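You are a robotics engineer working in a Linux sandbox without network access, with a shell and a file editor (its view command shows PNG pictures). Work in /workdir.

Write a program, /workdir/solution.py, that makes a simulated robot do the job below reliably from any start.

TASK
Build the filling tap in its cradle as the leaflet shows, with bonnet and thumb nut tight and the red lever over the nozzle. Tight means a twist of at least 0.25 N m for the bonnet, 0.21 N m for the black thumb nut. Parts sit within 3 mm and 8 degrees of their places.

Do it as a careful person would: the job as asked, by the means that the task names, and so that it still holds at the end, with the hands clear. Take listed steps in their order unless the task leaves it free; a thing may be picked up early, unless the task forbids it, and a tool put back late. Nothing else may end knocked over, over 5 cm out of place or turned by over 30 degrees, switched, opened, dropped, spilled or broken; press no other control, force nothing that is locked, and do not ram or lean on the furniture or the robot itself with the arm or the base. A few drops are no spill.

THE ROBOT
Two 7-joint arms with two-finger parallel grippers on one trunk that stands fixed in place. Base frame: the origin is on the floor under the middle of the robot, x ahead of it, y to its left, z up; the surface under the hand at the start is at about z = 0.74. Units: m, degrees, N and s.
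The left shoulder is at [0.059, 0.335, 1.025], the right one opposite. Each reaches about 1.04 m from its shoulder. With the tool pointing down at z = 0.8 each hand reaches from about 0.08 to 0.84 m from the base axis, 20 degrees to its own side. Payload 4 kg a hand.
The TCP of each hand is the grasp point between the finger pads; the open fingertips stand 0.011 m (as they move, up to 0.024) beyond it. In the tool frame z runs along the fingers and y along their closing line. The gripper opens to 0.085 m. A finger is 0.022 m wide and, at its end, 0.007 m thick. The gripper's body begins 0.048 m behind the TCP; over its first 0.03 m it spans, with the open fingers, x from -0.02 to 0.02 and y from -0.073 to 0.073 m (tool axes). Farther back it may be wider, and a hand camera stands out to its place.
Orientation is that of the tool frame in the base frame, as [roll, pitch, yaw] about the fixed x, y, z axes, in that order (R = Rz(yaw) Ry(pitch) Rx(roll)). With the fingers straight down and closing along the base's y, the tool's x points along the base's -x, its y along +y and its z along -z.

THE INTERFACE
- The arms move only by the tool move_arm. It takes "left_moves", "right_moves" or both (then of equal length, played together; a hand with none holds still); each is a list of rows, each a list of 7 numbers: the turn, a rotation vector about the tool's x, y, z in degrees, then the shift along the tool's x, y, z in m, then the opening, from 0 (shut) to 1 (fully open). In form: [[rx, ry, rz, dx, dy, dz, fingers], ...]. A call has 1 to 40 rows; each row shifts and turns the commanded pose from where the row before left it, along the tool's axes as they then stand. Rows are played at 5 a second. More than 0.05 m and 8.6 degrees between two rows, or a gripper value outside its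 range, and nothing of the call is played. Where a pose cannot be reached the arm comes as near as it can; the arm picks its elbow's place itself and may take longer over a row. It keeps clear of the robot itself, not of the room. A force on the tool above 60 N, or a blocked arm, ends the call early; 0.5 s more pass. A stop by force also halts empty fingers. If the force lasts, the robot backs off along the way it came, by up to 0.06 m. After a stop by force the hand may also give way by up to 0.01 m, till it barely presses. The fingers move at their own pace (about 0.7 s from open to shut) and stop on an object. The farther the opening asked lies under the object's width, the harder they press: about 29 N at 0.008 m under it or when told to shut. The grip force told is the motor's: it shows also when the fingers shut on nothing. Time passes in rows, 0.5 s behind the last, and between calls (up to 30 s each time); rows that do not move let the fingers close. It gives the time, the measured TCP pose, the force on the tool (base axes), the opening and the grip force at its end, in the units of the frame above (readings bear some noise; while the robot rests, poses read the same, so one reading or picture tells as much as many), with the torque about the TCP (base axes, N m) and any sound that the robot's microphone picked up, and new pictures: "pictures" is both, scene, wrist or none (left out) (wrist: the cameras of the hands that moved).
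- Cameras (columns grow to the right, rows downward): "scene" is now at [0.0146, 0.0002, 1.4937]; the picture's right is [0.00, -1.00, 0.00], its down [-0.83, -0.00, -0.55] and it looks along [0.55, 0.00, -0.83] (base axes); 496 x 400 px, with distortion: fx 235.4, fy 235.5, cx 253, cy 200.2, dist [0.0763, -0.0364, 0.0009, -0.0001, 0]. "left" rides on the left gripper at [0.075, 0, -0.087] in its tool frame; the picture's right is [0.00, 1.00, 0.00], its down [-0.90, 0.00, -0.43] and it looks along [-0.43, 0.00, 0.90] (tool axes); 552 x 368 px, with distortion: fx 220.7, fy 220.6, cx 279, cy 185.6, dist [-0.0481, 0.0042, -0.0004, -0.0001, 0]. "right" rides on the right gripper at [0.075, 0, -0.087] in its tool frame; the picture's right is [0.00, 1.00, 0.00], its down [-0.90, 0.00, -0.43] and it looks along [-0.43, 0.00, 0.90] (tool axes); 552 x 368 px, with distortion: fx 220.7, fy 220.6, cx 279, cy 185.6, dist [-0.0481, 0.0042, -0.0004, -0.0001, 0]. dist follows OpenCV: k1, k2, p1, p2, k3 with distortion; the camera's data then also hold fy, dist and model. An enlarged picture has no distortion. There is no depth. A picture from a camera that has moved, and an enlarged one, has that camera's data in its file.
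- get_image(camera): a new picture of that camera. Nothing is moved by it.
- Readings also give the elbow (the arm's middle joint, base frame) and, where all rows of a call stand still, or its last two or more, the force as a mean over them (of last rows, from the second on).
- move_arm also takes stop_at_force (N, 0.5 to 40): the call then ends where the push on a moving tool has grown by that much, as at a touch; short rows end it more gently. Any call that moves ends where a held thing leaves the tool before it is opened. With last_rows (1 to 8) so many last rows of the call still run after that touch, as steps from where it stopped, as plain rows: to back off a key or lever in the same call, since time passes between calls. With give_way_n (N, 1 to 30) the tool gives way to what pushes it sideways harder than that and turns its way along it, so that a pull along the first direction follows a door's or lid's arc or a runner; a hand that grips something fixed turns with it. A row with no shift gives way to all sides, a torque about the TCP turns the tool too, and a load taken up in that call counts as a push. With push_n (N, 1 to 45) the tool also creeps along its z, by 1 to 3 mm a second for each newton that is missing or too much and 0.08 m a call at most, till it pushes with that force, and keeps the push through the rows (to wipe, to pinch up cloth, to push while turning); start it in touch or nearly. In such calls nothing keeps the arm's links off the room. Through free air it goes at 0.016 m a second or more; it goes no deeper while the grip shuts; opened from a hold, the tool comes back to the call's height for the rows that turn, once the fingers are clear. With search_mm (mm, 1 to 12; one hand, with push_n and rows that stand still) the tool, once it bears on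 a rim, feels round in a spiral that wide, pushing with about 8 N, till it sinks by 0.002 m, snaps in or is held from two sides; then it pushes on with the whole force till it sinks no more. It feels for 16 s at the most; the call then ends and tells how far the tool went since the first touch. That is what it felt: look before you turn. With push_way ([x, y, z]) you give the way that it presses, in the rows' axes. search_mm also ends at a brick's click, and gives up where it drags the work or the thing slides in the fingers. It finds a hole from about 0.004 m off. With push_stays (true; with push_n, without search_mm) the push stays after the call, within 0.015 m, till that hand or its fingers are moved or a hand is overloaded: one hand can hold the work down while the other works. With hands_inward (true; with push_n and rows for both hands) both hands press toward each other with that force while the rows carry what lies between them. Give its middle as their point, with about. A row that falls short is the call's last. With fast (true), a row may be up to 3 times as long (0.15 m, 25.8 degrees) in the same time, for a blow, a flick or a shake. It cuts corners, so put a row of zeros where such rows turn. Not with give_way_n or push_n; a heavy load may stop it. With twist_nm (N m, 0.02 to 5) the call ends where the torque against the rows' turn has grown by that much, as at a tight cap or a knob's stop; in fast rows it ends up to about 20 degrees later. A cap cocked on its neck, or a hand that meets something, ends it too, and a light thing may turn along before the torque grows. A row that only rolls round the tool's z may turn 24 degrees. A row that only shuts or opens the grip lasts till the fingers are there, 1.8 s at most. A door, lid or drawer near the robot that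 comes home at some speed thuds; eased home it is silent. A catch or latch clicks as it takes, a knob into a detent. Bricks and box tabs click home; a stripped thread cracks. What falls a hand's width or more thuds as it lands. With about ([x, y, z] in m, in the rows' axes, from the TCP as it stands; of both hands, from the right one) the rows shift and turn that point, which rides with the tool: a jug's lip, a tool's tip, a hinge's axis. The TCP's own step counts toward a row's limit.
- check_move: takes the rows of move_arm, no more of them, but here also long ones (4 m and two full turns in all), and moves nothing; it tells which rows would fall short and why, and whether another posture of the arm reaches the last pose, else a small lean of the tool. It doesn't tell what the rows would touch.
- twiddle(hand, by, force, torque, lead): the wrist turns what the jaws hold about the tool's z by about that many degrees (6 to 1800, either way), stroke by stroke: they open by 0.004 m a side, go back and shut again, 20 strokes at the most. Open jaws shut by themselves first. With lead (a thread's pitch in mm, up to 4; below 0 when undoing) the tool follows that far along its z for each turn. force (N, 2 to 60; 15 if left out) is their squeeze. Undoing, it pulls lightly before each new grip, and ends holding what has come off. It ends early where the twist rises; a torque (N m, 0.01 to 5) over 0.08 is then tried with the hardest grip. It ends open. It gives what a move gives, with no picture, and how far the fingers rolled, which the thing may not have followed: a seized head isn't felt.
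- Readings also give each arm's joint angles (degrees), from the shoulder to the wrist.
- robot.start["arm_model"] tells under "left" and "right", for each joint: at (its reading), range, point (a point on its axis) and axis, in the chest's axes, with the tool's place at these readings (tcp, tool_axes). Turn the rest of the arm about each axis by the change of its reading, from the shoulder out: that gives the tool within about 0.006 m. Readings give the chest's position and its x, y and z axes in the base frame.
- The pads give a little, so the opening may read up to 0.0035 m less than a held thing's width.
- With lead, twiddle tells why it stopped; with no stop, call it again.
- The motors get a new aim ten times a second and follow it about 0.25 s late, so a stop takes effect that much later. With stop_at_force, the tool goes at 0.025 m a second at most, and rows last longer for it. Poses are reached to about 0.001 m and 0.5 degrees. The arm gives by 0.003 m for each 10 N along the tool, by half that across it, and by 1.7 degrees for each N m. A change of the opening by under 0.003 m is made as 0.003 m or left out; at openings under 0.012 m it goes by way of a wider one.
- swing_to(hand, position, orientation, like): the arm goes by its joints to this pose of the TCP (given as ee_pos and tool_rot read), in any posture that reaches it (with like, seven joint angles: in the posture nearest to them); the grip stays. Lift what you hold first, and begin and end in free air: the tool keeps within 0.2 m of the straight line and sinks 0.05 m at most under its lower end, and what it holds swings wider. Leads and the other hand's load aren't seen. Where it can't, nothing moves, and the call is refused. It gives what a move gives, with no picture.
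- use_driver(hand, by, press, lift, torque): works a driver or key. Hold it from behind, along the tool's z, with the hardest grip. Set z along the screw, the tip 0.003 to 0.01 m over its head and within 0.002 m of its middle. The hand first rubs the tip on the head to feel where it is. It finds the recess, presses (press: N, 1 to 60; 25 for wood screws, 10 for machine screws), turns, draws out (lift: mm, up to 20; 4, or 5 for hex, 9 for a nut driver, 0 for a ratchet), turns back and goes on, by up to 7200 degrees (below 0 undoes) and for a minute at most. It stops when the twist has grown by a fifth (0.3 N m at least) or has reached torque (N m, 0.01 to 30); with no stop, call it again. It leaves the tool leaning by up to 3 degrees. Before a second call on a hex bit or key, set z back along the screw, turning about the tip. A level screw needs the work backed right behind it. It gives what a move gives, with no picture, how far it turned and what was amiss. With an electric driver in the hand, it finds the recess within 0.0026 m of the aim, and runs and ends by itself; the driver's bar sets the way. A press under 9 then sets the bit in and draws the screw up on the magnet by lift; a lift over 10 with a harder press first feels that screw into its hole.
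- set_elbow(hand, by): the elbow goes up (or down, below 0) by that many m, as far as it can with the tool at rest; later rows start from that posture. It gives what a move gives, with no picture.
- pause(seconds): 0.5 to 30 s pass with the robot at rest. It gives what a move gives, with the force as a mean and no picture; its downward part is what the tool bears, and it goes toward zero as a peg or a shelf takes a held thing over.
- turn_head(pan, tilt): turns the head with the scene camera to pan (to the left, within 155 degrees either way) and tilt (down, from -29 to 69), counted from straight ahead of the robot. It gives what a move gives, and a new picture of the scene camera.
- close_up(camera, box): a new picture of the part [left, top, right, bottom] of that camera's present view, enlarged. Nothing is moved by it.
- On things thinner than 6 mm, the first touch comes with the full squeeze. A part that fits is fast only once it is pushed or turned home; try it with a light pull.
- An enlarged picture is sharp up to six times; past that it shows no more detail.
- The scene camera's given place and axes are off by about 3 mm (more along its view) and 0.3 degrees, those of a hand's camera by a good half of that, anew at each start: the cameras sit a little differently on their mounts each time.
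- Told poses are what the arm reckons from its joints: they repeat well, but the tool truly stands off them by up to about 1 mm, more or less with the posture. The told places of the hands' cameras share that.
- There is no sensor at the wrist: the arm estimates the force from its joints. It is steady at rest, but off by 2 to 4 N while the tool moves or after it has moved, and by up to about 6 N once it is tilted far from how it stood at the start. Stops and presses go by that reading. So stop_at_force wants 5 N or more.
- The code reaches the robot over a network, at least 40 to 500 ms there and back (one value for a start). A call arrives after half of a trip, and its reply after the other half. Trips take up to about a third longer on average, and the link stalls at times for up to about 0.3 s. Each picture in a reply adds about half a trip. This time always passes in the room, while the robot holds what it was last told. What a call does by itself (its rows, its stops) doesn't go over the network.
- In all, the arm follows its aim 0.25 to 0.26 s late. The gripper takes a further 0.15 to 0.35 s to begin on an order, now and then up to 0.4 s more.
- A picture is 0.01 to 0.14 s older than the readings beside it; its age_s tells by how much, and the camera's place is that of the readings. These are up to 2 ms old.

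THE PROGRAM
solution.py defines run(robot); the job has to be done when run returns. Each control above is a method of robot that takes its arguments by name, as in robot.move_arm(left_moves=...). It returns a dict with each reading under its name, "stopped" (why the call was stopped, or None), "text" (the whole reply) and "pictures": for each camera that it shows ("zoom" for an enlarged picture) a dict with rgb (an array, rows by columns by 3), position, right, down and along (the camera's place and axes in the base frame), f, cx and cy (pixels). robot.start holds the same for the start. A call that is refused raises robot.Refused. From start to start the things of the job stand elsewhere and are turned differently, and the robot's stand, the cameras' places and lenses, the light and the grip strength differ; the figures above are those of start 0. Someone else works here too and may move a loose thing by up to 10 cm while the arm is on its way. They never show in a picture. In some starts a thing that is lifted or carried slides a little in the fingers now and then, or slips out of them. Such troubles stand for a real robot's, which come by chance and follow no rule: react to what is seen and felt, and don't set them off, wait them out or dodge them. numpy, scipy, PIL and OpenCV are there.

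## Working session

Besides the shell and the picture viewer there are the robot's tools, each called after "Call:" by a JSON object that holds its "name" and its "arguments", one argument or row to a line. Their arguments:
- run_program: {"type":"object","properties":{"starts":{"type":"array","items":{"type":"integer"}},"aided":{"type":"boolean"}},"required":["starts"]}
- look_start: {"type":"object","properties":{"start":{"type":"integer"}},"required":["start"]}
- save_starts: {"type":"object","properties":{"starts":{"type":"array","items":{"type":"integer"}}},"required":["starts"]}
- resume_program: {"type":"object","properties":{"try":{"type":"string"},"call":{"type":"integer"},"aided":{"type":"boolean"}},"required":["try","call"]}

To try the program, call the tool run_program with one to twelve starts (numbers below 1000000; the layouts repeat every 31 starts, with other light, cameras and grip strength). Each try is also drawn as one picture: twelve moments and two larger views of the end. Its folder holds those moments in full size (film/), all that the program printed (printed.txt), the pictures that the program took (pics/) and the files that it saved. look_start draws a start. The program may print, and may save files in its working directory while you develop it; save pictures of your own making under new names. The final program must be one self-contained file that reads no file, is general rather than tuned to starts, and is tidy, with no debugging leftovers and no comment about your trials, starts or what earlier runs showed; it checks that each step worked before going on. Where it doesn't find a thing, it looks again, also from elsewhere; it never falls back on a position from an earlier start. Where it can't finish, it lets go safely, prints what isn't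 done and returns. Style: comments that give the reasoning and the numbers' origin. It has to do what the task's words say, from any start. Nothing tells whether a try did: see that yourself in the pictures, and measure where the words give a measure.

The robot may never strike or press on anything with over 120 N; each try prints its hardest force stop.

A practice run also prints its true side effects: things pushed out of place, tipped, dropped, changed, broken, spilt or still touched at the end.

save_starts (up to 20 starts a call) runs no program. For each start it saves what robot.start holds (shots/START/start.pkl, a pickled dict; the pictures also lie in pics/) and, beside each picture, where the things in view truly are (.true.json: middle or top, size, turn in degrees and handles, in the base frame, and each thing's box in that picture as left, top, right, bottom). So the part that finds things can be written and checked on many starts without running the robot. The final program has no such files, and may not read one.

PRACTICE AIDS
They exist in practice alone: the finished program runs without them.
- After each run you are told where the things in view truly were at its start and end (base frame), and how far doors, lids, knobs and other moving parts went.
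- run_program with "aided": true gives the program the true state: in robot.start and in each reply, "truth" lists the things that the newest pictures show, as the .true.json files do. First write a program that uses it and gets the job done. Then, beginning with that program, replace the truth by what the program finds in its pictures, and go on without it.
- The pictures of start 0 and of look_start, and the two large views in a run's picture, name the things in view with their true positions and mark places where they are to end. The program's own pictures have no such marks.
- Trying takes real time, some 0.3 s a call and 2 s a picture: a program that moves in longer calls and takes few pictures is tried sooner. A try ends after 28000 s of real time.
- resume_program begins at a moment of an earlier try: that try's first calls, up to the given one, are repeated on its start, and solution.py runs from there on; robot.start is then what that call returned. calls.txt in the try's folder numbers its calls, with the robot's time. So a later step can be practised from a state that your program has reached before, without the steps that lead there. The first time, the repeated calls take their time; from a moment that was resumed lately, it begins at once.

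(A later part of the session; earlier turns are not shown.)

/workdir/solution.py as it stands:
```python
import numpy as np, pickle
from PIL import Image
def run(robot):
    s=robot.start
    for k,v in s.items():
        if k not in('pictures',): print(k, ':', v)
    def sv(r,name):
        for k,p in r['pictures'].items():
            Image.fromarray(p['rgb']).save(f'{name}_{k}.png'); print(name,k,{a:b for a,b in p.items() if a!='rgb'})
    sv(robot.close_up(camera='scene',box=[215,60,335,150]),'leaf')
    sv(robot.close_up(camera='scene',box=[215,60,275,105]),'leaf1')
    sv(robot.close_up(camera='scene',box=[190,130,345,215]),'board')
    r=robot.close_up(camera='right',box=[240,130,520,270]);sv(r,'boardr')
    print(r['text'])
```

View /tmp/m.png

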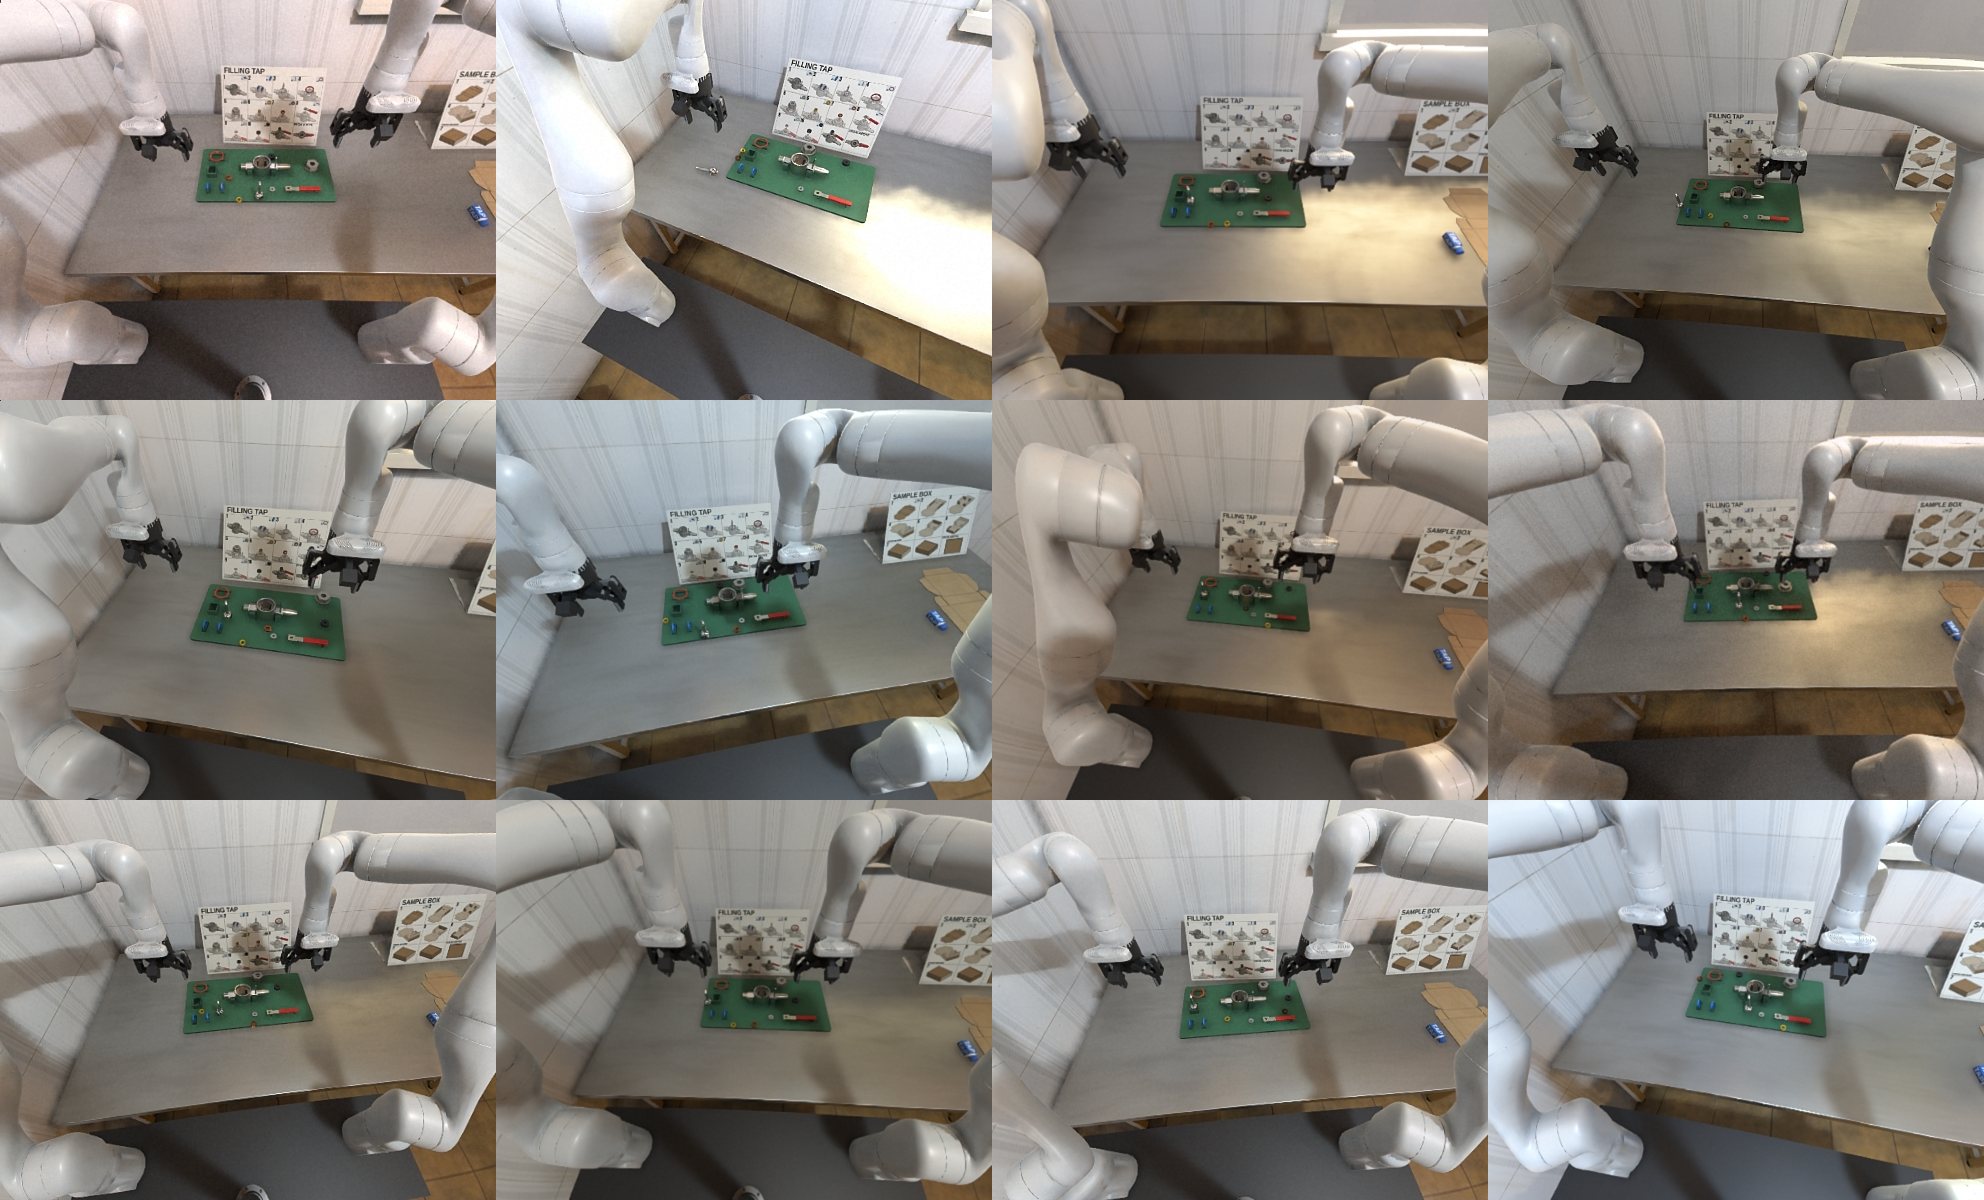

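```bash
cd /workdir; cat > lay.py <<'EOF'
import json,sys,numpy as np,glob,pickle
for s in sys.argv[1:]:
    th={}
    for c in('scene','left','right'):
        for t in json.load(open(f'shots/{s}/pics/000_{c}.true.json'))['things']:
            th[(t['name'],tuple(t['centre']))]=t
    th=list(th.values())
    bs=[t for t in th if t['name']=='valve casting']
    if not bs: print(s,[t['name'] for t in th]);continue
    b=bs[0]
    a=np.radians(b['yaw']);R=np.array([[np.cos(a),-np.sin(a)],[np.sin(a),np.cos(a)]])
    st=pickle.load(open(f'shots/{s}/start.pkl','rb'))
    print('start',s,'casting',b['centre'],b['yaw'],b['size'],b['foot_top_z'],'chest',st['chest position'],st['head pan, tilt'],st['left_ee_pos'],st['right_ee_pos'])
    for t in sorted(th,key=lambda t:t['name']):
        if t is b: continue
        d=R.T@(np.array(t['centre'][:2])-b['centre'][:2])
        print('   %-16s'%t['name'],np.round(d*1000),round((t['yaw']-b['yaw']+180)%360-180),t['tilt'],np.round(np.array(t['size'])*1000),np.round((np.array(t['foot_top_z'])-b['foot_top_z'][0])*1000))
EOF
python3 lay.py 0 1 2 3 4 5 6 7 8 9 10 11
```

```text
start 0 casting [0.661, -0.051, 0.796] -90.0 [0.198, 0.07, 0.093] [0.75, 0.843] chest [-0.0001, 0.0001, 1.0247] [0.2, 56.4] [0.4894, 0.2359, 1.0089] [0.4765, -0.2611, 1.0738]
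   ball stem        [ -27. -137.] -64 0 [ 27.  34. 101.] [  0. 101.]
   black thumb nut  [28. 75.] -146 0 [30. 30. 13.] [ 0. 13.]
   bonnet           [193.  18.] -25 0 [60. 60. 25.] [ 0. 25.]
   bonnet gasket    [-206.   75.] 0 0 [60. 60.  4.] [ 8. 12.]
   gland collar     [-150.  -38.] 6 0 [26. 26.  7.] [0. 7.]
   green work board [ -1. -10.] 0 0 [540. 280.  42.] [-10.  32.]
   lever washer     [  24. -100.] 0 0 [22. 22.  3.] [ 8. 11.]
   red lever        [ 142. -100.] 0 0 [134.  22.   8.] [ 8. 16.]
   seat ring        [-226.  -94.] 0 3 [ 5. 32. 32.] [-1. 33.]
   seat ring        [-171.  -94.] 0 3 [ 5. 32. 32.] [-1. 33.]
   stem packing     [-104. -148.] 102 0 [20. 20. 10.] [ 0. 10.]
1 ['seat ring', 'seat ring', 'ball stem', 'bonnet gasket', 'stem packing', 'gland collar', 'lever washer', 'red lever', 'bonnet', 'black thumb nut', 'blue water sample', 'brown sample box left side', 'brown sample box left front ear', 'brown sample box left back ear', 'brown sample box left lid wing', 'brown sample box']
start 2 casting [0.711, 0.049, 0.796] -90.0 [0.198, 0.07, 0.093] [0.75, 0.843] chest [0.0, 0.0, 1.0247] [0.5, 48.5] [0.4683, 0.3463, 1.095] [0.5119, -0.1817, 1.0065]
   ball stem        [-167.  -47.] 86 0 [ 27.  34. 101.] [  0. 101.]
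   black thumb nut  [134. -18.] 12 0 [30. 30. 13.] [ 0. 13.]
   bonnet           [121.  96.] 87 0 [60. 60. 25.] [ 0. 25.]
   bonnet gasket    [-206.   75.] 0 0 [60. 60.  4.] [ 8. 12.]
   gland collar     [ -82. -147.] -41 0 [26. 26.  7.] [0. 7.]
   green work board [ -1. -10.] 0 0 [540. 280.  42.] [-10.  32.]
   lever washer     [  24. -100.] 0 0 [22. 22.  3.] [ 8. 11.]
   red lever        [ 142. -100.] 0 0 [134.  22.   8.] [ 8. 16.]
   seat ring        [-226.  -94.] 0 3 [ 5. 32. 32.] [-1. 33.]
   seat ring        [-171.  -94.] 0 3 [ 5. 32. 32.] [-1. 33.]
   stem packing     [ -23. -144.] 27 0 [20. 20. 10.] [ 0. 10.]
start 3 casting [0.661, 0.049, 0.796] -90.0 [0.198, 0.07, 0.093] [0.75, 0.843] chest [-0.0001, 0.0, 1.0247] [4.1, 49.7] [0.4774, 0.4064, 1.0641] [0.5371, -0.0826, 1.0117]
   ball stem        [-269.  -66.] -22 0 [ 27.  34. 101.] [  0. 101.]
   black thumb nut  [-17.  72.] -175 0 [30. 30. 13.] [ 0. 13.]
   bonnet           [ 77. 102.] 67 0 [60. 60. 25.] [ 0. 25.]
   bonnet gasket    [-206.   75.] 0 0 [60. 60.  4.] [ 8. 12.]
   gland collar     [ -54. -142.] 1 0 [26. 26.  7.] [0. 7.]
   green work board [ -1. -10.] 0 0 [540. 280.  42.] [-10.  32.]
   lever washer     [  24. -100.] 0 0 [22. 22.  3.] [ 8. 11.]
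   red lever        [ 142. -100.] 0 0 [134.  22.   8.] [ 8. 16.]
   seat ring        [-226.  -94.] 0 3 [ 5. 32. 32.] [-1. 33.]
   seat ring        [-171.  -94.] 0 3 [ 5. 32. 32.] [-1. 33.]
   stem packing     [-129. -103.] 131 0 [20. 20. 10.] [ 0. 10.]
   tap leaflet      [ 22. 265.] 1 0 [420. 193. 265.] [-10. 255.]
start 4 casting [0.611, 0.049, 0.796] -90.0 [0.198, 0.07, 0.093] [0.75, 0.843] chest [-0.0001, 0.0001, 1.0249] [8.8, 48.6] [0.5128, 0.3663, 1.0344] [0.449, -0.0988, 1.0936]
   ball stem        [-153.  -43.] 174 0 [ 27.  34. 101.] [  0. 101.]
   black thumb nut  [204. -15.] 0 0 [30. 30. 13.] [ 0. 13.]
   bonnet           [199. 108.] 78 0 [60. 60. 25.] [ 0. 25.]
   bonnet gasket    [-206.   75.] 0 0 [60. 60.  4.] [ 8. 12.]
   gland collar     [ -0. -67.] 167 0 [26. 26.  7.] [0. 7.]
   green work board [ -1. -10.] 0 0 [540. 280.  42.] [-10.  32.]
   lever washer     [  24. -100.] 0 0 [22. 22.  3.] [ 8. 11.]
   red lever        [ 142. -100.] 0 0 [134.  22.   8.] [ 8. 16.]
   seat ring        [-226.  -94.] 0 3 [ 5. 32. 32.] [-1. 33.]
   seat ring        [-171.  -94.] 0 3 [ 5. 32. 32.] [-1. 33.]
   stem packing     [ -79. -141.] -92 0 [20. 20. 10.] [ 0. 10.]
start 5 casting [0.661, -0.051, 0.796] -90.0 [0.198, 0.07, 0.093] [0.75, 0.843] chest [0.0001, -0.0001, 1.0249] [-9.2, 49.4] [0.462, 0.2863, 1.0272] [0.4272, -0.1691, 1.0664]
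   ball stem        [-113. -145.] -103 0 [ 27.  34. 101.] [  0. 101.]
   black thumb nut  [-43. 100.] 119 0 [30. 30. 13.] [ 0. 13.]
   bonnet           [42. 89.] 5 0 [60. 60. 25.] [ 0. 25.]
   bonnet gasket    [-206.   75.] 0 0 [60. 60.  4.] [ 8. 12.]
   gland collar     [   1. -132.] 39 0 [26. 26.  7.] [0. 7.]
   green work board [ -1. -10.] 0 0 [540. 280.  42.] [-10.  32.]
   lever washer     [  24. -100.] 0 0 [22. 22.  3.] [ 8. 11.]
   red lever        [ 142. -100.] 0 0 [134.  22.   8.] [ 8. 16.]
   seat ring        [-226.  -94.] 0 3 [ 5. 32. 32.] [-1. 33.]
   seat ring        [-171.  -94.] 0 3 [ 5. 32. 32.] [-1. 33.]
   stem packing     [-258.  -51.] 36 0 [20. 20. 10.] [ 0. 10.]
start 6 casting [0.661, 0.049, 0.796] -90.0 [0.198, 0.07, 0.093] [0.75, 0.843] chest [-0.0002, 0.0001, 1.0248] [6.3, 50.4] [0.5176, 0.3445, 1.0252] [0.4497, -0.0959, 1.1028]
   ball stem        [-216.  -15.] 0 0 [ 27.  34. 101.] [  0. 101.]
   black thumb nut  [184.  80.] -38 0 [30. 30. 13.] [ 0. 13.]
   bonnet           [78. 98.] 164 0 [60. 60. 25.] [ 0. 25.]
   bonnet gasket    [-206.   75.] 0 0 [60. 60.  4.] [ 8. 12.]
   gland collar     [-13. -64.] 20 0 [26. 26.  7.] [0. 7.]
   green work board [ -1. -10.] 0 0 [540. 280.  42.] [-10.  32.]
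   lever washer     [  24. -100.] 0 0 [22. 22.  3.] [ 8. 11.]
   red lever        [ 142. -100.] 0 0 [134.  22.   8.] [ 8. 16.]
   seat ring        [-226.  -94.] 0 3 [ 5. 32. 32.] [-1. 33.]
   seat ring        [-171.  -94.] 0 3 [ 5. 32. 32.] [-1. 33.]
   stem packing     [  89. -146.] 30 0 [20. 20. 10.] [ 0. 10.]
start 7 casting [0.711, -0.051, 0.796] -90.0 [0.198, 0.07, 0.093] [0.75, 0.843] chest [0.0001, 0.0001, 1.0248] [-1.3, 49.6] [0.4313, 0.1605, 1.0834] [0.5128, -0.1797, 1.0208]
   ball stem        [-48. -95.] 69 0 [ 27.  34. 101.] [  0. 101.]
   black thumb nut  [ 86. 110.] -28 0 [30. 30. 13.] [ 0. 13.]
   bonnet           [160.  22.] 105 0 [60. 60. 25.] [ 0. 25.]
   bonnet gasket    [-206.   75.] 0 0 [60. 60.  4.] [ 8. 12.]
   gland collar     [ -23. -148.] -138 0 [26. 26.  7.] [0. 7.]
   green work board [ -1. -10.] 0 0 [540. 280.  42.] [-10.  32.]
   lever washer     [  24. -100.] 0 0 [22. 22.  3.] [ 8. 11.]
   red lever        [ 142. -100.] 0 0 [134.  22.   8.] [ 8. 16.]
   seat ring        [-226.  -94.] 0 3 [ 5. 32. 32.] [-1. 33.]
   seat ring        [-171.  -94.] 0 3 [ 5. 32. 32.] [-1. 33.]
   stem packing     [-262.   59.] 65 0 [20. 20. 10.] [ 0. 10.]
start 8 casting [0.611, -0.051, 0.796] -90.0 [0.198, 0.07, 0.093] [0.75, 0.843] chest [0.0001, 0.0001, 1.0249] [-6.4, 52.4] [0.5084, 0.1928, 1.0186] [0.495, -0.225, 1.0212]
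   ball stem        [-119.  -80.] -136 0 [ 27.  34. 101.] [  0. 101.]
   black thumb nut  [146.  39.] -49 0 [30. 30. 13.] [ 0. 13.]
   bonnet           [ 64. 111.] -104 0 [60. 60. 25.] [ 0. 25.]
   bonnet gasket    [-206.   75.] 0 0 [60. 60.  4.] [ 8. 12.]
   gland collar     [  14. -143.] -23 0 [26. 26.  7.] [0. 7.]
   green work board [ -1. -10.] 0 0 [540. 280.  42.] [-10.  32.]
   lever washer     [  24. -100.] 0 0 [22. 22.  3.] [ 8. 11.]
   red lever        [ 142. -100.] 0 0 [134.  22.   8.] [ 8. 16.]
   seat ring        [-226.  -94.] 0 3 [ 5. 32. 32.] [-1. 33.]
   seat ring        [-171.  -94.] 0 3 [ 5. 32. 32.] [-1. 33.]
   stem packing     [-198.  -57.] 164 0 [20. 20. 10.] [ 0. 10.]
start 9 casting [0.611, -0.051, 0.796] -90.0 [0.198, 0.07, 0.093] [0.75, 0.843] chest [0.0001, 0.0001, 1.0247] [2.0, 52.1] [0.4209, 0.1836, 1.0992] [0.4296, -0.1641, 1.0787]
   ball stem        [-250.  -39.] 36 0 [ 27.  34. 101.] [  0. 101.]
   black thumb nut  [136.  -3.] 12 0 [30. 30. 13.] [ 0. 13.]
   bonnet           [ 78. 100.] 126 0 [60. 60. 25.] [ 0. 25.]
   bonnet gasket    [-206.   75.] 0 0 [60. 60.  4.] [ 8. 12.]
   gland collar     [ -46. -134.] -74 0 [26. 26.  7.] [0. 7.]
   green work board [ -1. -10.] 0 0 [540. 280.  42.] [-10.  32.]
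   lever washer     [  24. -100.] 0 0 [22. 22.  3.] [ 8. 11.]
   red lever        [ 142. -100.] 0 0 [134.  22.   8.] [ 8. 16.]
   seat ring        [-226.  -94.] 0 3 [ 5. 32. 32.] [-1. 33.]
   seat ring        [-171.  -94.] 0 3 [ 5. 32. 32.] [-1. 33.]
   stem packing     [-131. -142.] -85 0 [20. 20. 10.] [ 0. 10.]
start 10 casting [0.611, -0.051, 0.796] -90.0 [0.198, 0.07, 0.093] [0.75, 0.843] chest [-0.0, 0.0, 1.0248] [-4.9, 51.0] [0.4792, 0.2567, 1.051] [0.4126, -0.2012, 1.0842]
   ball stem        [-216.  -15.] 0 0 [ 27.  34. 101.] [  0. 101.]
   black thumb nut  [207.  11.] 6 0 [30. 30. 13.] [ 0. 13.]
   bonnet           [102.  91.] 149 0 [60. 60. 25.] [ 0. 25.]
   bonnet gasket    [-206.   75.] 0 0 [60. 60.  4.] [ 8. 12.]
   gland collar     [177. -59.] 135 0 [26. 26.  7.] [0. 7.]
   green work board [ -1. -10.] 0 0 [540. 280.  42.] [-10.  32.]
   lever washer     [  24. -100.] 0 0 [22. 22.  3.] [ 8. 11.]
   red lever        [ 142. -100.] 0 0 [134.  22.   8.] [ 8. 16.]
   seat ring        [-226.  -94.] 0 3 [ 5. 32. 32.] [-1. 33.]
   seat ring        [-171.  -94.] 0 3 [ 5. 32. 32.] [-1. 33.]
   stem packing     [-76. -81.] 96 0 [20. 20. 10.] [ 0. 10.]
start 11 casting [0.661, 0.049, 0.796] -90.0 [0.198, 0.07, 0.093] [0.75, 0.843] chest [-0.0001, 0.0002, 1.0245] [9.8, 50.7] [0.4681, 0.276, 1.0924] [0.4464, -0.1096, 1.0987]
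   ball stem        [-29. -89.] 171 0 [ 27.  34. 101.] [  0. 101.]
   black thumb nut  [-100.  103.] -36 0 [30. 30. 13.] [ 0. 13.]
   bonnet           [127.  88.] 172 0 [60. 60. 25.] [ 0. 25.]
   bonnet gasket    [-206.   75.] 0 0 [60. 60.  4.] [ 8. 12.]
   gland collar     [-267.   50.] -88 0 [26. 26.  7.] [0. 7.]
   green work board [ -1. -10.] 0 0 [540. 280.  42.] [-10.  32.]
   lever washer     [  24. -100.] 0 0 [22. 22.  3.] [ 8. 11.]
   red lever        [ 142. -100.] 0 0 [134.  22.   8.] [ 8. 16.]
   seat ring        [-226.  -94.] 0 3 [ 5. 32. 32.] [-1. 33.]
   seat ring        [-171.  -94.] 0 3 [ 5. 32. 32.] [-1. 33.]
   stem packing     [ 111. -143.] -159 0 [20. 20. 10.] [ 0. 10.]
```

```bash
cd /workdir; python3 - <<'EOF'
import json,pickle
for c in ('scene','left','right'):
    print(c)
    for t in json.load(open(f'shots/1/pics/000_{c}.true.json'))['things']: print('  ',t)
st=pickle.load(open('shots/1/start.pkl','rb'));print(st['text'])
EOF
```

```text
scene
   {'name': 'seat ring', 'centre': [0.617, 0.325, 0.766], 'size': [0.005, 0.032, 0.032], 'yaw': -90.0, 'tilt': 3, 'foot_top_z': [0.749, 0.783], 'box': [243, 164, 247, 172]}
   {'name': 'seat ring', 'centre': [0.617, 0.27, 0.766], 'size': [0.005, 0.032, 0.032], 'yaw': -90.0, 'tilt': 3, 'foot_top_z': [0.749, 0.783], 'box': [255, 168, 259, 175]}
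   {'name': 'ball stem', 'centre': [0.561, 0.451, 0.752], 'size': [0.027, 0.034, 0.101], 'yaw': -1.0, 'tilt': 100, 'foot_top_z': [0.724, 0.78], 'box': [199, 167, 222, 175]}
   {'name': 'bonnet gasket', 'centre': [0.786, 0.305, 0.76], 'size': [0.06, 0.06, 0.004], 'yaw': -90.0, 'tilt': 0, 'foot_top_z': [0.758, 0.762], 'box': [258, 138, 272, 148]}
   {'name': 'stem packing', 'centre': [0.714, 0.36, 0.755], 'size': [0.02, 0.02, 0.01], 'yaw': 146.0, 'tilt': 0, 'foot_top_z': [0.75, 0.76]}
   {'name': 'gland collar', 'centre': [0.67, 0.362, 0.753], 'size': [0.026, 0.026, 0.007], 'yaw': 76.0, 'tilt': 0, 'foot_top_z': [0.75, 0.757], 'box': [239, 155, 245, 161]}
   {'name': 'lever washer', 'centre': [0.611, 0.075, 0.759], 'size': [0.022, 0.022, 0.003], 'yaw': -90.0, 'tilt': 0, 'foot_top_z': [0.758, 0.761], 'box': [302, 186, 307, 191]}
   {'name': 'red lever', 'centre': [0.611, -0.043, 0.762], 'size': [0.134, 0.022, 0.008], 'yaw': -90.0, 'tilt': 0, 'foot_top_z': [0.758, 0.766], 'box': [317, 190, 356, 206]}
   {'name': 'bonnet', 'centre': [0.826, 0.104, 0.762], 'size': [0.06, 0.06, 0.025], 'yaw': 9.0, 'tilt': 0, 'foot_top_z': [0.75, 0.775], 'box': [305, 143, 320, 156]}
   {'name': 'black thumb nut', 'centre': [0.812, -0.055, 0.756], 'size': [0.03, 0.03, 0.013], 'yaw': -7.0, 'tilt': 0, 'foot_top_z': [0.75, 0.763], 'box': [346, 159, 354, 166]}
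   {'name': 'blue water sample', 'centre': [0.497, -0.645, 0.754], 'size': [0.075, 0.028, 0.028], 'yaw': -178.0, 'tilt': 0, 'foot_top_z': [0.74, 0.768]}
   {'name': 'brown sample box left side', 'centre': [0.5, -0.732, 0.741], 'moves': 'turns', 'axis': [1.0, 0.0, 0.0], 'pivot': [0.5, -0.753, 0.741], 'now': 0.0, 'shut_open': [90.0, 0.0]}
   {'name': 'brown sample box left front ear', 'centre': [0.409, -0.732, 0.741], 'handles': [[0.388, -0.741, 0.741]], 'moves': 'turns', 'axis': [0.0, 1.0, 0.0], 'pivot': [0.436, -0.731, 0.741], 'now': -0.0, 'shut_open': [90.0, 0.0]}
   {'name': 'brown sample box left back ear', 'centre': [0.587, -0.732, 0.741], 'handles': [[0.605, -0.741, 0.741]], 'moves': 'turns', 'axis': [0.0, -1.0, 0.0], 'pivot': [0.563, -0.731, 0.741], 'now': 0.0, 'shut_open': [90.0, 0.0]}
   {'name': 'brown sample box left lid wing', 'centre': [0.674, -0.742, 0.741], 'handles': [[0.683, -0.731, 0.741]], 'moves': 'turns', 'axis': [1.0, 0.0, 0.0], 'pivot': [0.671, -0.758, 0.741], 'now': 0.0, 'shut_open': [90.0, 0.0]}
   {'name': 'brown sample box', 'centre': [0.5, -0.835, 0.741], 'size': [0.163, 0.133, 0.003], 'yaw': -90.0, 'tilt': 0, 'foot_top_z': [0.74, 0.743]}
left
   {'name': 'seat ring', 'centre': [0.617, 0.325, 0.766], 'size': [0.005, 0.032, 0.032], 'yaw': -90.0, 'tilt': 3, 'foot_top_z': [0.749, 0.783], 'box': [247, 188, 252, 205]}
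   {'name': 'seat ring', 'centre': [0.617, 0.27, 0.766], 'size': [0.005, 0.032, 0.032], 'yaw': -90.0, 'tilt': 3, 'foot_top_z': [0.749, 0.783], 'box': [217, 188, 224, 205]}
   {'name': 'ball stem', 'centre': [0.561, 0.451, 0.752], 'size': [0.027, 0.034, 0.101], 'yaw': -1.0, 'tilt': 100, 'foot_top_z': [0.724, 0.78], 'box': [291, 158, 345, 177]}
   {'name': 'bonnet gasket', 'centre': [0.786, 0.305, 0.76], 'size': [0.06, 0.06, 0.004], 'yaw': -90.0, 'tilt': 0, 'foot_top_z': [0.758, 0.762], 'box': [232, 251, 259, 273]}
   {'name': 'stem packing', 'centre': [0.714, 0.36, 0.755], 'size': [0.02, 0.02, 0.01], 'yaw': 146.0, 'tilt': 0, 'foot_top_z': [0.75, 0.76], 'box': [265, 230, 274, 240]}
   {'name': 'gland collar', 'centre': [0.67, 0.362, 0.753], 'size': [0.026, 0.026, 0.007], 'yaw': 76.0, 'tilt': 0, 'foot_top_z': [0.75, 0.757], 'box': [264, 211, 276, 224]}
   {'name': 'lever washer', 'centre': [0.611, 0.075, 0.759], 'size': [0.022, 0.022, 0.003], 'yaw': -90.0, 'tilt': 0, 'foot_top_z': [0.758, 0.761], 'box': [116, 187, 128, 198]}
   {'name': 'red lever', 'centre': [0.611, -0.043, 0.762], 'size': [0.134, 0.022, 0.008], 'yaw': -90.0, 'tilt': 0, 'foot_top_z': [0.758, 0.766], 'box': [31, 187, 99, 199]}
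   {'name': 'bonnet', 'centre': [0.826, 0.104, 0.762], 'size': [0.06, 0.06, 0.025], 'yaw': 9.0, 'tilt': 0, 'foot_top_z': [0.75, 0.775]}
   {'name': 'black thumb nut', 'centre': [0.812, -0.055, 0.756], 'size': [0.03, 0.03, 0.013], 'yaw': -7.0, 'tilt': 0, 'foot_top_z': [0.75, 0.763], 'box': [89, 261, 105, 273]}
   {'name': 'blue water sample', 'centre': [0.497, -0.645, 0.754], 'size': [0.075, 0.028, 0.028], 'yaw': -178.0, 'tilt': 0, 'foot_top_z': [0.74, 0.768]}
   {'name': 'brown sample box left side', 'centre': [0.5, -0.732, 0.741], 'moves': 'turns', 'axis': [1.0, 0.0, 0.0], 'pivot': [0.5, -0.753, 0.741], 'now': 0.0, 'shut_open': [90.0, 0.0]}
   {'name': 'brown sample box left front ear', 'centre': [0.409, -0.732, 0.741], 'handles': [[0.388, -0.741, 0.741]], 'moves': 'turns', 'axis': [0.0, 1.0, 0.0], 'pivot': [0.436, -0.731, 0.741], 'now': -0.0, 'shut_open': [90.0, 0.0]}
   {'name': 'brown sample box left back ear', 'centre': [0.587, -0.732, 0.741], 'handles': [[0.605, -0.741, 0.741]], 'moves': 'turns', 'axis': [0.0, -1.0, 0.0], 'pivot': [0.563, -0.731, 0.741], 'now': 0.0, 'shut_open': [90.0, 0.0]}
   {'name': 'brown sample box left lid wing', 'centre': [0.674, -0.742, 0.741], 'handles': [[0.683, -0.731, 0.741]], 'moves': 'turns', 'axis': [1.0, 0.0, 0.0], 'pivot': [0.671, -0.758, 0.741], 'now': 0.0, 'shut_open': [90.0, 0.0]}
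   {'name': 'brown sample box', 'centre': [0.5, -0.835, 0.741], 'size': [0.163, 0.133, 0.003], 'yaw': -90.0, 'tilt': 0, 'foot_top_z': [0.74, 0.743]}
right
   {'name': 'seat ring', 'centre': [0.617, 0.325, 0.766], 'size': [0.005, 0.032, 0.032], 'yaw': -90.0, 'tilt': 3, 'foot_top_z': [0.749, 0.783]}
   {'name': 'seat ring', 'centre': [0.617, 0.27, 0.766], 'size': [0.005, 0.032, 0.032], 'yaw': -90.0, 'tilt': 3, 'foot_top_z': [0.749, 0.783]}
   {'name': 'ball stem', 'centre': [0.561, 0.451, 0.752], 'size': [0.027, 0.034, 0.101], 'yaw': -1.0, 'tilt': 100, 'foot_top_z': [0.724, 0.78]}
   {'name': 'bonnet gasket', 'centre': [0.786, 0.305, 0.76], 'size': [0.06, 0.06, 0.004], 'yaw': -90.0, 'tilt': 0, 'foot_top_z': [0.758, 0.762]}
   {'name': 'stem packing', 'centre': [0.714, 0.36, 0.755], 'size': [0.02, 0.02, 0.01], 'yaw': 146.0, 'tilt': 0, 'foot_top_z': [0.75, 0.76]}
   {'name': 'gland collar', 'centre': [0.67, 0.362, 0.753], 'size': [0.026, 0.026, 0.007], 'yaw': 76.0, 'tilt': 0, 'foot_top_z': [0.75, 0.757]}
   {'name': 'lever washer', 'centre': [0.611, 0.075, 0.759], 'size': [0.022, 0.022, 0.003], 'yaw': -90.0, 'tilt': 0, 'foot_top_z': [0.758, 0.761], 'box': [561, 189, 566, 197]}
   {'name': 'red lever', 'centre': [0.611, -0.043, 0.762], 'size': [0.134, 0.022, 0.008], 'yaw': -90.0, 'tilt': 0, 'foot_top_z': [0.758, 0.766], 'box': [486, 187, 551, 199]}
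   {'name': 'bonnet', 'centre': [0.826, 0.104, 0.762], 'size': [0.06, 0.06, 0.025], 'yaw': 9.0, 'tilt': 0, 'foot_top_z': [0.75, 0.775], 'box': [515, 256, 546, 280]}
   {'name': 'black thumb nut', 'centre': [0.812, -0.055, 0.756], 'size': [0.03, 0.03, 0.013], 'yaw': -7.0, 'tilt': 0, 'foot_top_z': [0.75, 0.763], 'box': [466, 259, 481, 271]}
   {'name': 'blue water sample', 'centre': [0.497, -0.645, 0.754], 'size': [0.075, 0.028, 0.028], 'yaw': -178.0, 'tilt': 0, 'foot_top_z': [0.74, 0.768], 'box': [201, 110, 225, 157]}
   {'name': 'brown sample box left side', 'centre': [0.5, -0.732, 0.741], 'moves': 'turns', 'axis': [1.0, 0.0, 0.0], 'pivot': [0.5, -0.753, 0.741], 'now': 0.0, 'shut_open': [90.0, 0.0], 'box': [146, 96, 185, 168]}
   {'name': 'brown sample box left front ear', 'centre': [0.409, -0.732, 0.741], 'handles': [[0.388, -0.741, 0.741]], 'moves': 'turns', 'axis': [0.0, 1.0, 0.0], 'pivot': [0.436, -0.731, 0.741], 'now': -0.0, 'shut_open': [90.0, 0.0], 'box': [140, 60, 171, 97]}
   {'name': 'brown sample box left back ear', 'centre': [0.587, -0.732, 0.741], 'handles': [[0.605, -0.741, 0.741]], 'moves': 'turns', 'axis': [0.0, -1.0, 0.0], 'pivot': [0.563, -0.731, 0.741], 'now': 0.0, 'shut_open': [90.0, 0.0], 'box': [165, 167, 187, 191]}
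   {'name': 'brown sample box left lid wing', 'centre': [0.674, -0.742, 0.741], 'handles': [[0.683, -0.731, 0.741]], 'moves': 'turns', 'axis': [1.0, 0.0, 0.0], 'pivot': [0.671, -0.758, 0.741], 'now': 0.0, 'shut_open': [90.0, 0.0], 'box': [166, 191, 189, 229]}
   {'name': 'brown sample box', 'centre': [0.5, -0.835, 0.741], 'size': [0.163, 0.133, 0.003], 'yaw': -90.0, 'tilt': 0, 'foot_top_z': [0.74, 0.743], 'box': [56, 95, 165, 169]}
clock: 0.0
left_ee_pos: [0.4983, 0.3812, 1.0429]
left_tool_rot: [180.0, 0.2, 180.0]
left_force: [0.0, 0.0, 0.0]
left_moment: [0.0, 0.0, 0.0]
left_finger_gap: 0.0851
left_grip_force: 0.0
left_joint angles: [20.3, 20.7, 39.1, 85.5, -13.2, 78.3, -160.4]
left_elbow: [0.205, 0.2829, 1.4172]
right_ee_pos: [0.4915, -0.5295, 1.0474]
right_tool_rot: [-180.0, 0.1, -180.0]
right_force: [0.0, 0.0, 0.0]
right_moment: [0.0, 0.0, 0.0]
right_finger_gap: 0.0851
right_grip_force: 0.0
right_joint angles: [3.4, 26.9, 46.2, 78.2, -19.3, 82.8, -138.0]
right_elbow: [0.2549, -0.3259, 1.3982]
chest position: [0.0, -0.0001, 1.0247]
chest axes: [[1.0, 0.0004, 0.0], [-0.0004, 1.0, 0.0], [0.0, 0.0, 1.0]]
head pan, tilt: [23.4, 54.9]
```

Call:
{"name": "look_start", "arguments": {
  "start": 1
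}}

```text
clock: 0.0
left_ee_pos: [0.4983, 0.3812, 1.0429]
left_tool_rot: [180.0, 0.2, 180.0]
left_force: [0.0, 0.0, 0.0]
left_moment: [0.0, 0.0, 0.0]
left_finger_gap: 0.0851
left_grip_force: 0.0
left_joint angles: [20.3, 20.7, 39.1, 85.5, -13.2, 78.3, -160.4]
left_elbow: [0.205, 0.2829, 1.4172]
right_ee_pos: [0.4915, -0.5295, 1.0474]
right_tool_rot: [-180.0, 0.1, -180.0]
right_force: [0.0, 0.0, 0.0]
right_moment: [0.0, 0.0, 0.0]
right_finger_gap: 0.0851
right_grip_force: 0.0
right_joint angles: [3.4, 26.9, 46.2, 78.2, -19.3, 82.8, -138.0]
right_elbow: [0.2549, -0.3259, 1.3982]
chest position: [0.0, -0.0001, 1.0247]
chest axes: [[1.0, 0.0004, 0.0], [-0.0004, 1.0, 0.0], [0.0, 0.0, 1.0]]
head pan, tilt: [23.4, 54.9]
pictures: runs/003_start1/pics/000_scene.png, runs/003_start1/pics/000_right.png, runs/003_start1/pics/000_left.png
```

```bash
cd /workdir; python3 - <<'EOF'
from PIL import Image
im=Image.new('RGB',(1104,736*2))
im.paste(Image.open('shots/1/pics/000_left.png').resize((1104,736),Image.LANCZOS),(0,0))
im.paste(Image.open('runs/003_start1/pics/000_scene.png').resize((912,736),Image.LANCZOS),(0,736))
im.save('/tmp/m.png')
EOF
```

```text
(no output)
```

View /tmp/m.png

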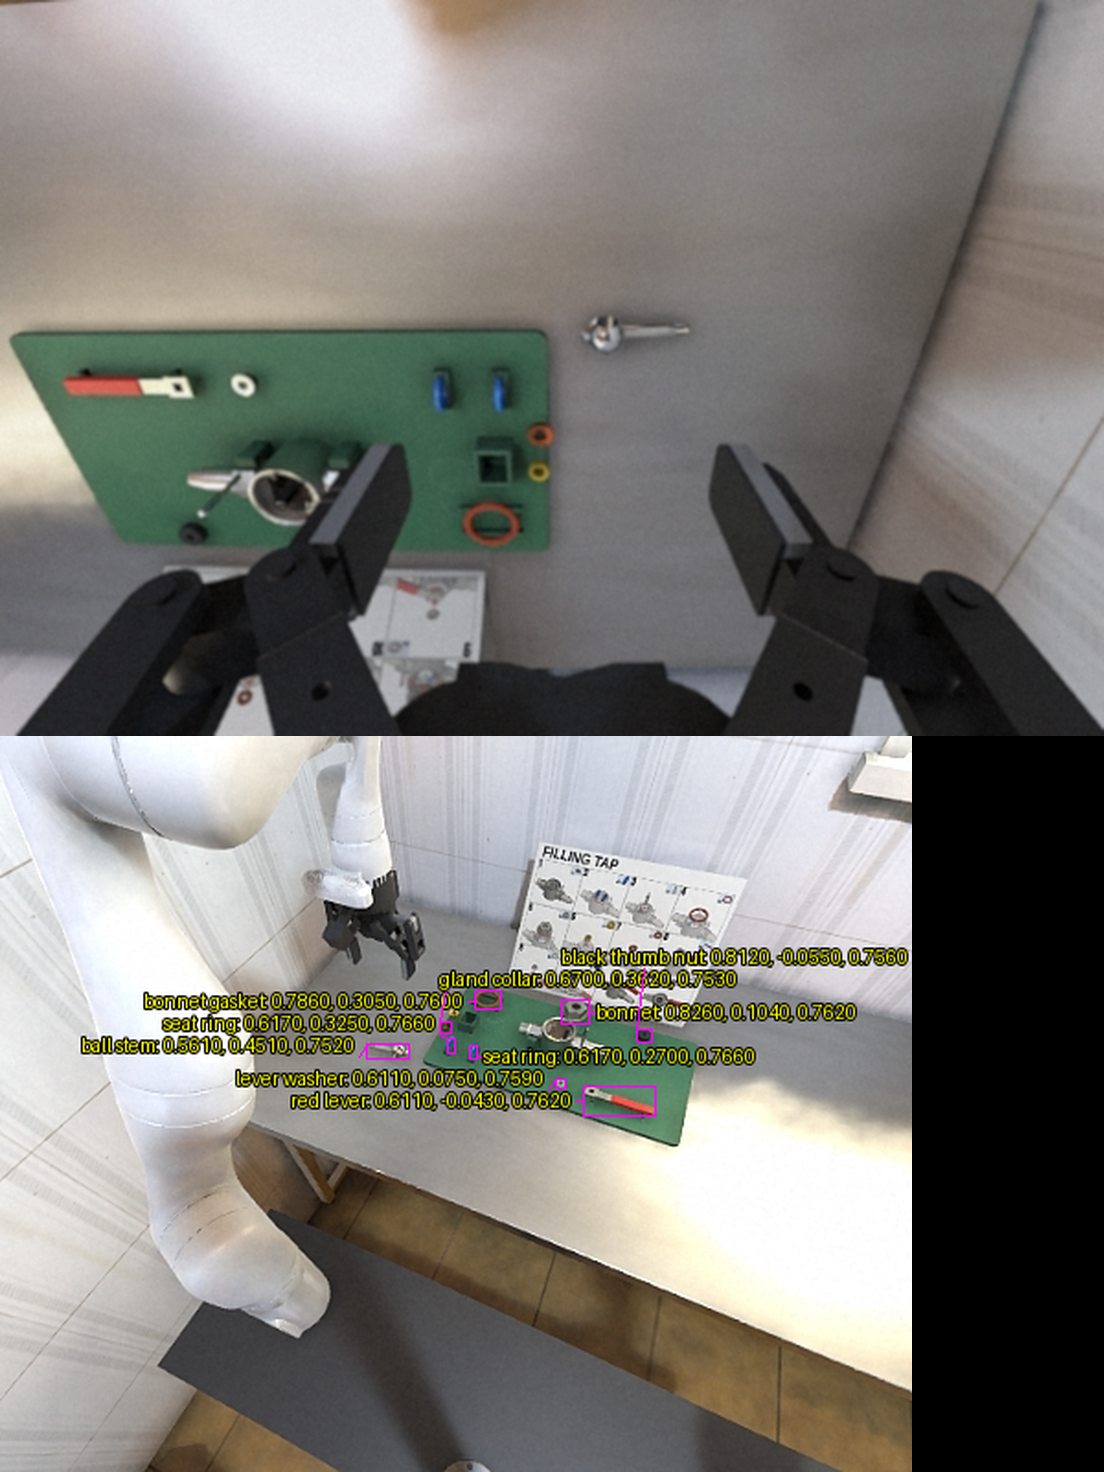

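```bash
cd /workdir; mkdir -p dev; cat > dev/xlib.py <<'EOF'
import numpy as np, pickle, cv2, time
from scipy.spatial.transform import Rotation as Rot
from PIL import Image
np.set_printoptions(precision=4,suppress=True,linewidth=200)
DOWN=np.array([[-1.,0,0],[0,1,0],[0,0,-1]])
def Rz(a): return Rot.from_euler('z',a,degrees=True).as_matrix()
def Ry(a): return Rot.from_euler('y',a,degrees=True).as_matrix()
def Rx(a): return Rot.from_euler('x',a,degrees=True).as_matrix()
def down(yaw=0,tilt=0): return Rz(yaw)@Ry(tilt)@DOWN
CAMP=np.array([.075,0,-.087]); CAMA=np.array([-.4334,0,.9012])
class Arm:
    def __init__(s,robot,h):
        s.r=robot;s.h=h;s.upd(robot.start);s.g=min(1,s.gap/.085);s.cp=s.p.copy();s.cR=s.R.copy()
    def upd(s,r):
        s.last=r
        s.p=np.array(r[s.h+'_ee_pos']);s.R=Rot.from_euler('xyz',r[s.h+'_tool_rot'],degrees=True).as_matrix()
        s.gap=r[s.h+'_finger_gap'];s.F=np.array(r[s.h+'_force']);s.M=np.array(r[s.h+'_moment'])
    def show(s,tag=''):
        r=s.last
        print(tag,s.h,'t',r['clock'],'p',s.p,'rot',r[s.h+'_tool_rot'],'gap',s.gap,r[s.h+'_grip_force'],'F',s.F,'M',s.M,'stop',r['stopped'],'J',r[s.h+'_joint angles'])
    def sync(s): s.cp=s.p.copy();s.cR=s.R.copy()
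    def rows(s,p,R,g,step=.04,ang=8):
        rv=Rot.from_matrix(s.cR.T@R).as_rotvec(degrees=True)
        n=max(1,int(np.ceil(max(np.linalg.norm(p-s.cp)/step,np.linalg.norm(rv)/ang))))
        out=[];Rc=s.cR;d=(p-s.cp)/n;dR=Rot.from_rotvec(rv/n,degrees=True).as_matrix()
        for i in range(n):
            out.append([*map(float,rv/n),*map(float,Rc.T@d),float(g)]);Rc=Rc@dR
        return out
    def go(s,p=None,R=None,gap=None,step=.04,ang=8,wait=0,**kw):
        p=s.cp if p is None else np.array(p,float);R=s.cR if R is None else R
        if gap is not None: s.g=float(np.clip(gap/.085,0,1))
        rows=s.rows(p,R,s.g,step,ang)+[[0,0,0,0,0,0,s.g]]*wait
        for i in range(0,len(rows),40):
            r=s.r.move_arm(**{s.h+'_moves':rows[i:i+40]},**kw);s.upd(r)
            if r['stopped']: break
        s.cp=p.copy();s.cR=R.copy()
        if r['stopped'] or 'push_n' in kw: s.sync()
        return r
    def camat(s,target,dist,yaw=0,tilt=0):
        R=down(yaw,tilt); c=np.array(target)-R@CAMA*dist
        return c-R@CAMP,R
    def zoom(s,target,half,name):
        R=s.R; c=s.p+R@CAMP
        v=np.array(target)-c; z=v@(R@CAMA); x=v@(R@[0,1,0]); y=v@(R@[-.9012,0,-.4334])
        u=279+220.7*x/z; w=185.6+220.7*y/z; h=max(220.7*half/z,368/12)
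        b=[u-h*1.5,w-h,u+h*1.5,w+h]
        b=[max(0,b[0]),max(0,b[1]),min(551,b[2]),min(367,b[3])]
        r=s.r.close_up(camera=s.h,box=[int(round(x)) for x in b]);save(r,name);return r
def save(r,name):
    for k,p in r['pictures'].items():
        Image.fromarray(p['rgb']).save(f'x_{name}_{k}.png'); pickle.dump(dict(p,truth=r.get('truth')),open(f'x_{name}_{k}.pkl','wb'))
def T(r,name,i=0): return [t for t in r['truth'] if t['name']==name][i]
EOF
cat > dev/mont.py <<'EOF'
import sys,glob
from PIL import Image,ImageDraw
cols=int(sys.argv[1]);fs=[]
for a in sys.argv[2:]: fs+=sorted(glob.glob(a))
ims=[Image.open(f) for f in fs]
w=max(i.width for i in ims);h=max(i.height for i in ims)
m=Image.new('RGB',(w*cols,h*((len(ims)+cols-1)//cols)))
for k,(i,f) in enumerate(zip(ims,fs)):
    m.paste(i,(w*(k%cols),h*(k//cols)));ImageDraw.Draw(m).text((w*(k%cols)+3,h*(k//cols)+3),f.split('/')[-1],fill=(255,255,0))
m.save('/tmp/m.png');print(m.size)
EOF
cat > dev/e1.py <<'EOF'
def run(robot):
    L=Arm(robot,'left');Rr=Arm(robot,'right');s=robot.start
    C=np.array([.661,-.05,.80])
    A=Rr
    # leaflet
    A.go([.55,-.05,1.05],down(0,-20));A.show('a')
    A.go([.72,-.05,.98],down(0,-25),gap=.085);A.show('a')
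    save(robot.get_image(camera='right'),'a0')
    A.go(*A.camat([.92,-.07,.88],.36,0,-40));A.show('a')
    save(robot.get_image(camera='right'),'a1')
    k=0
    for v in(80,135,190):
        for u in (150,240,330):
            save(robot.close_up(camera='right',box=[u,v,u+105,v+70]),f'l{k}');k+=1
    A.go([.6,-.05,1.0],down(0,0))
    for k,(yaw,tilt) in enumerate([(0,25.7),(0,0),(90,0),(90,-20)]):
        A.go(*A.camat([.661,-.04,.79],.22,yaw,tilt));A.show('c')
        A.zoom([.661,-.04,.79],.045,f'c{k}')
    A.go([.6,-.05,1.0],down(0,0))
    for k,(n,h) in enumerate([('ball stem',.06),('bonnet',.04),('red lever',.05),('black thumb nut',.02),('lever washer',.02),('gland collar',.02),('stem packing',.02),('seat ring',.03),('bonnet gasket',.04)]):
        c=np.array(T(s,n)['centre'])
        p,R=A.camat(c,.27,0,-15)
        A.go(p,R);A.show(n)
        A.zoom(c,h,f'p{k}')
EOF
cat dev/xlib.py dev/e1.py > solution.py
```

```text
(no output)
```

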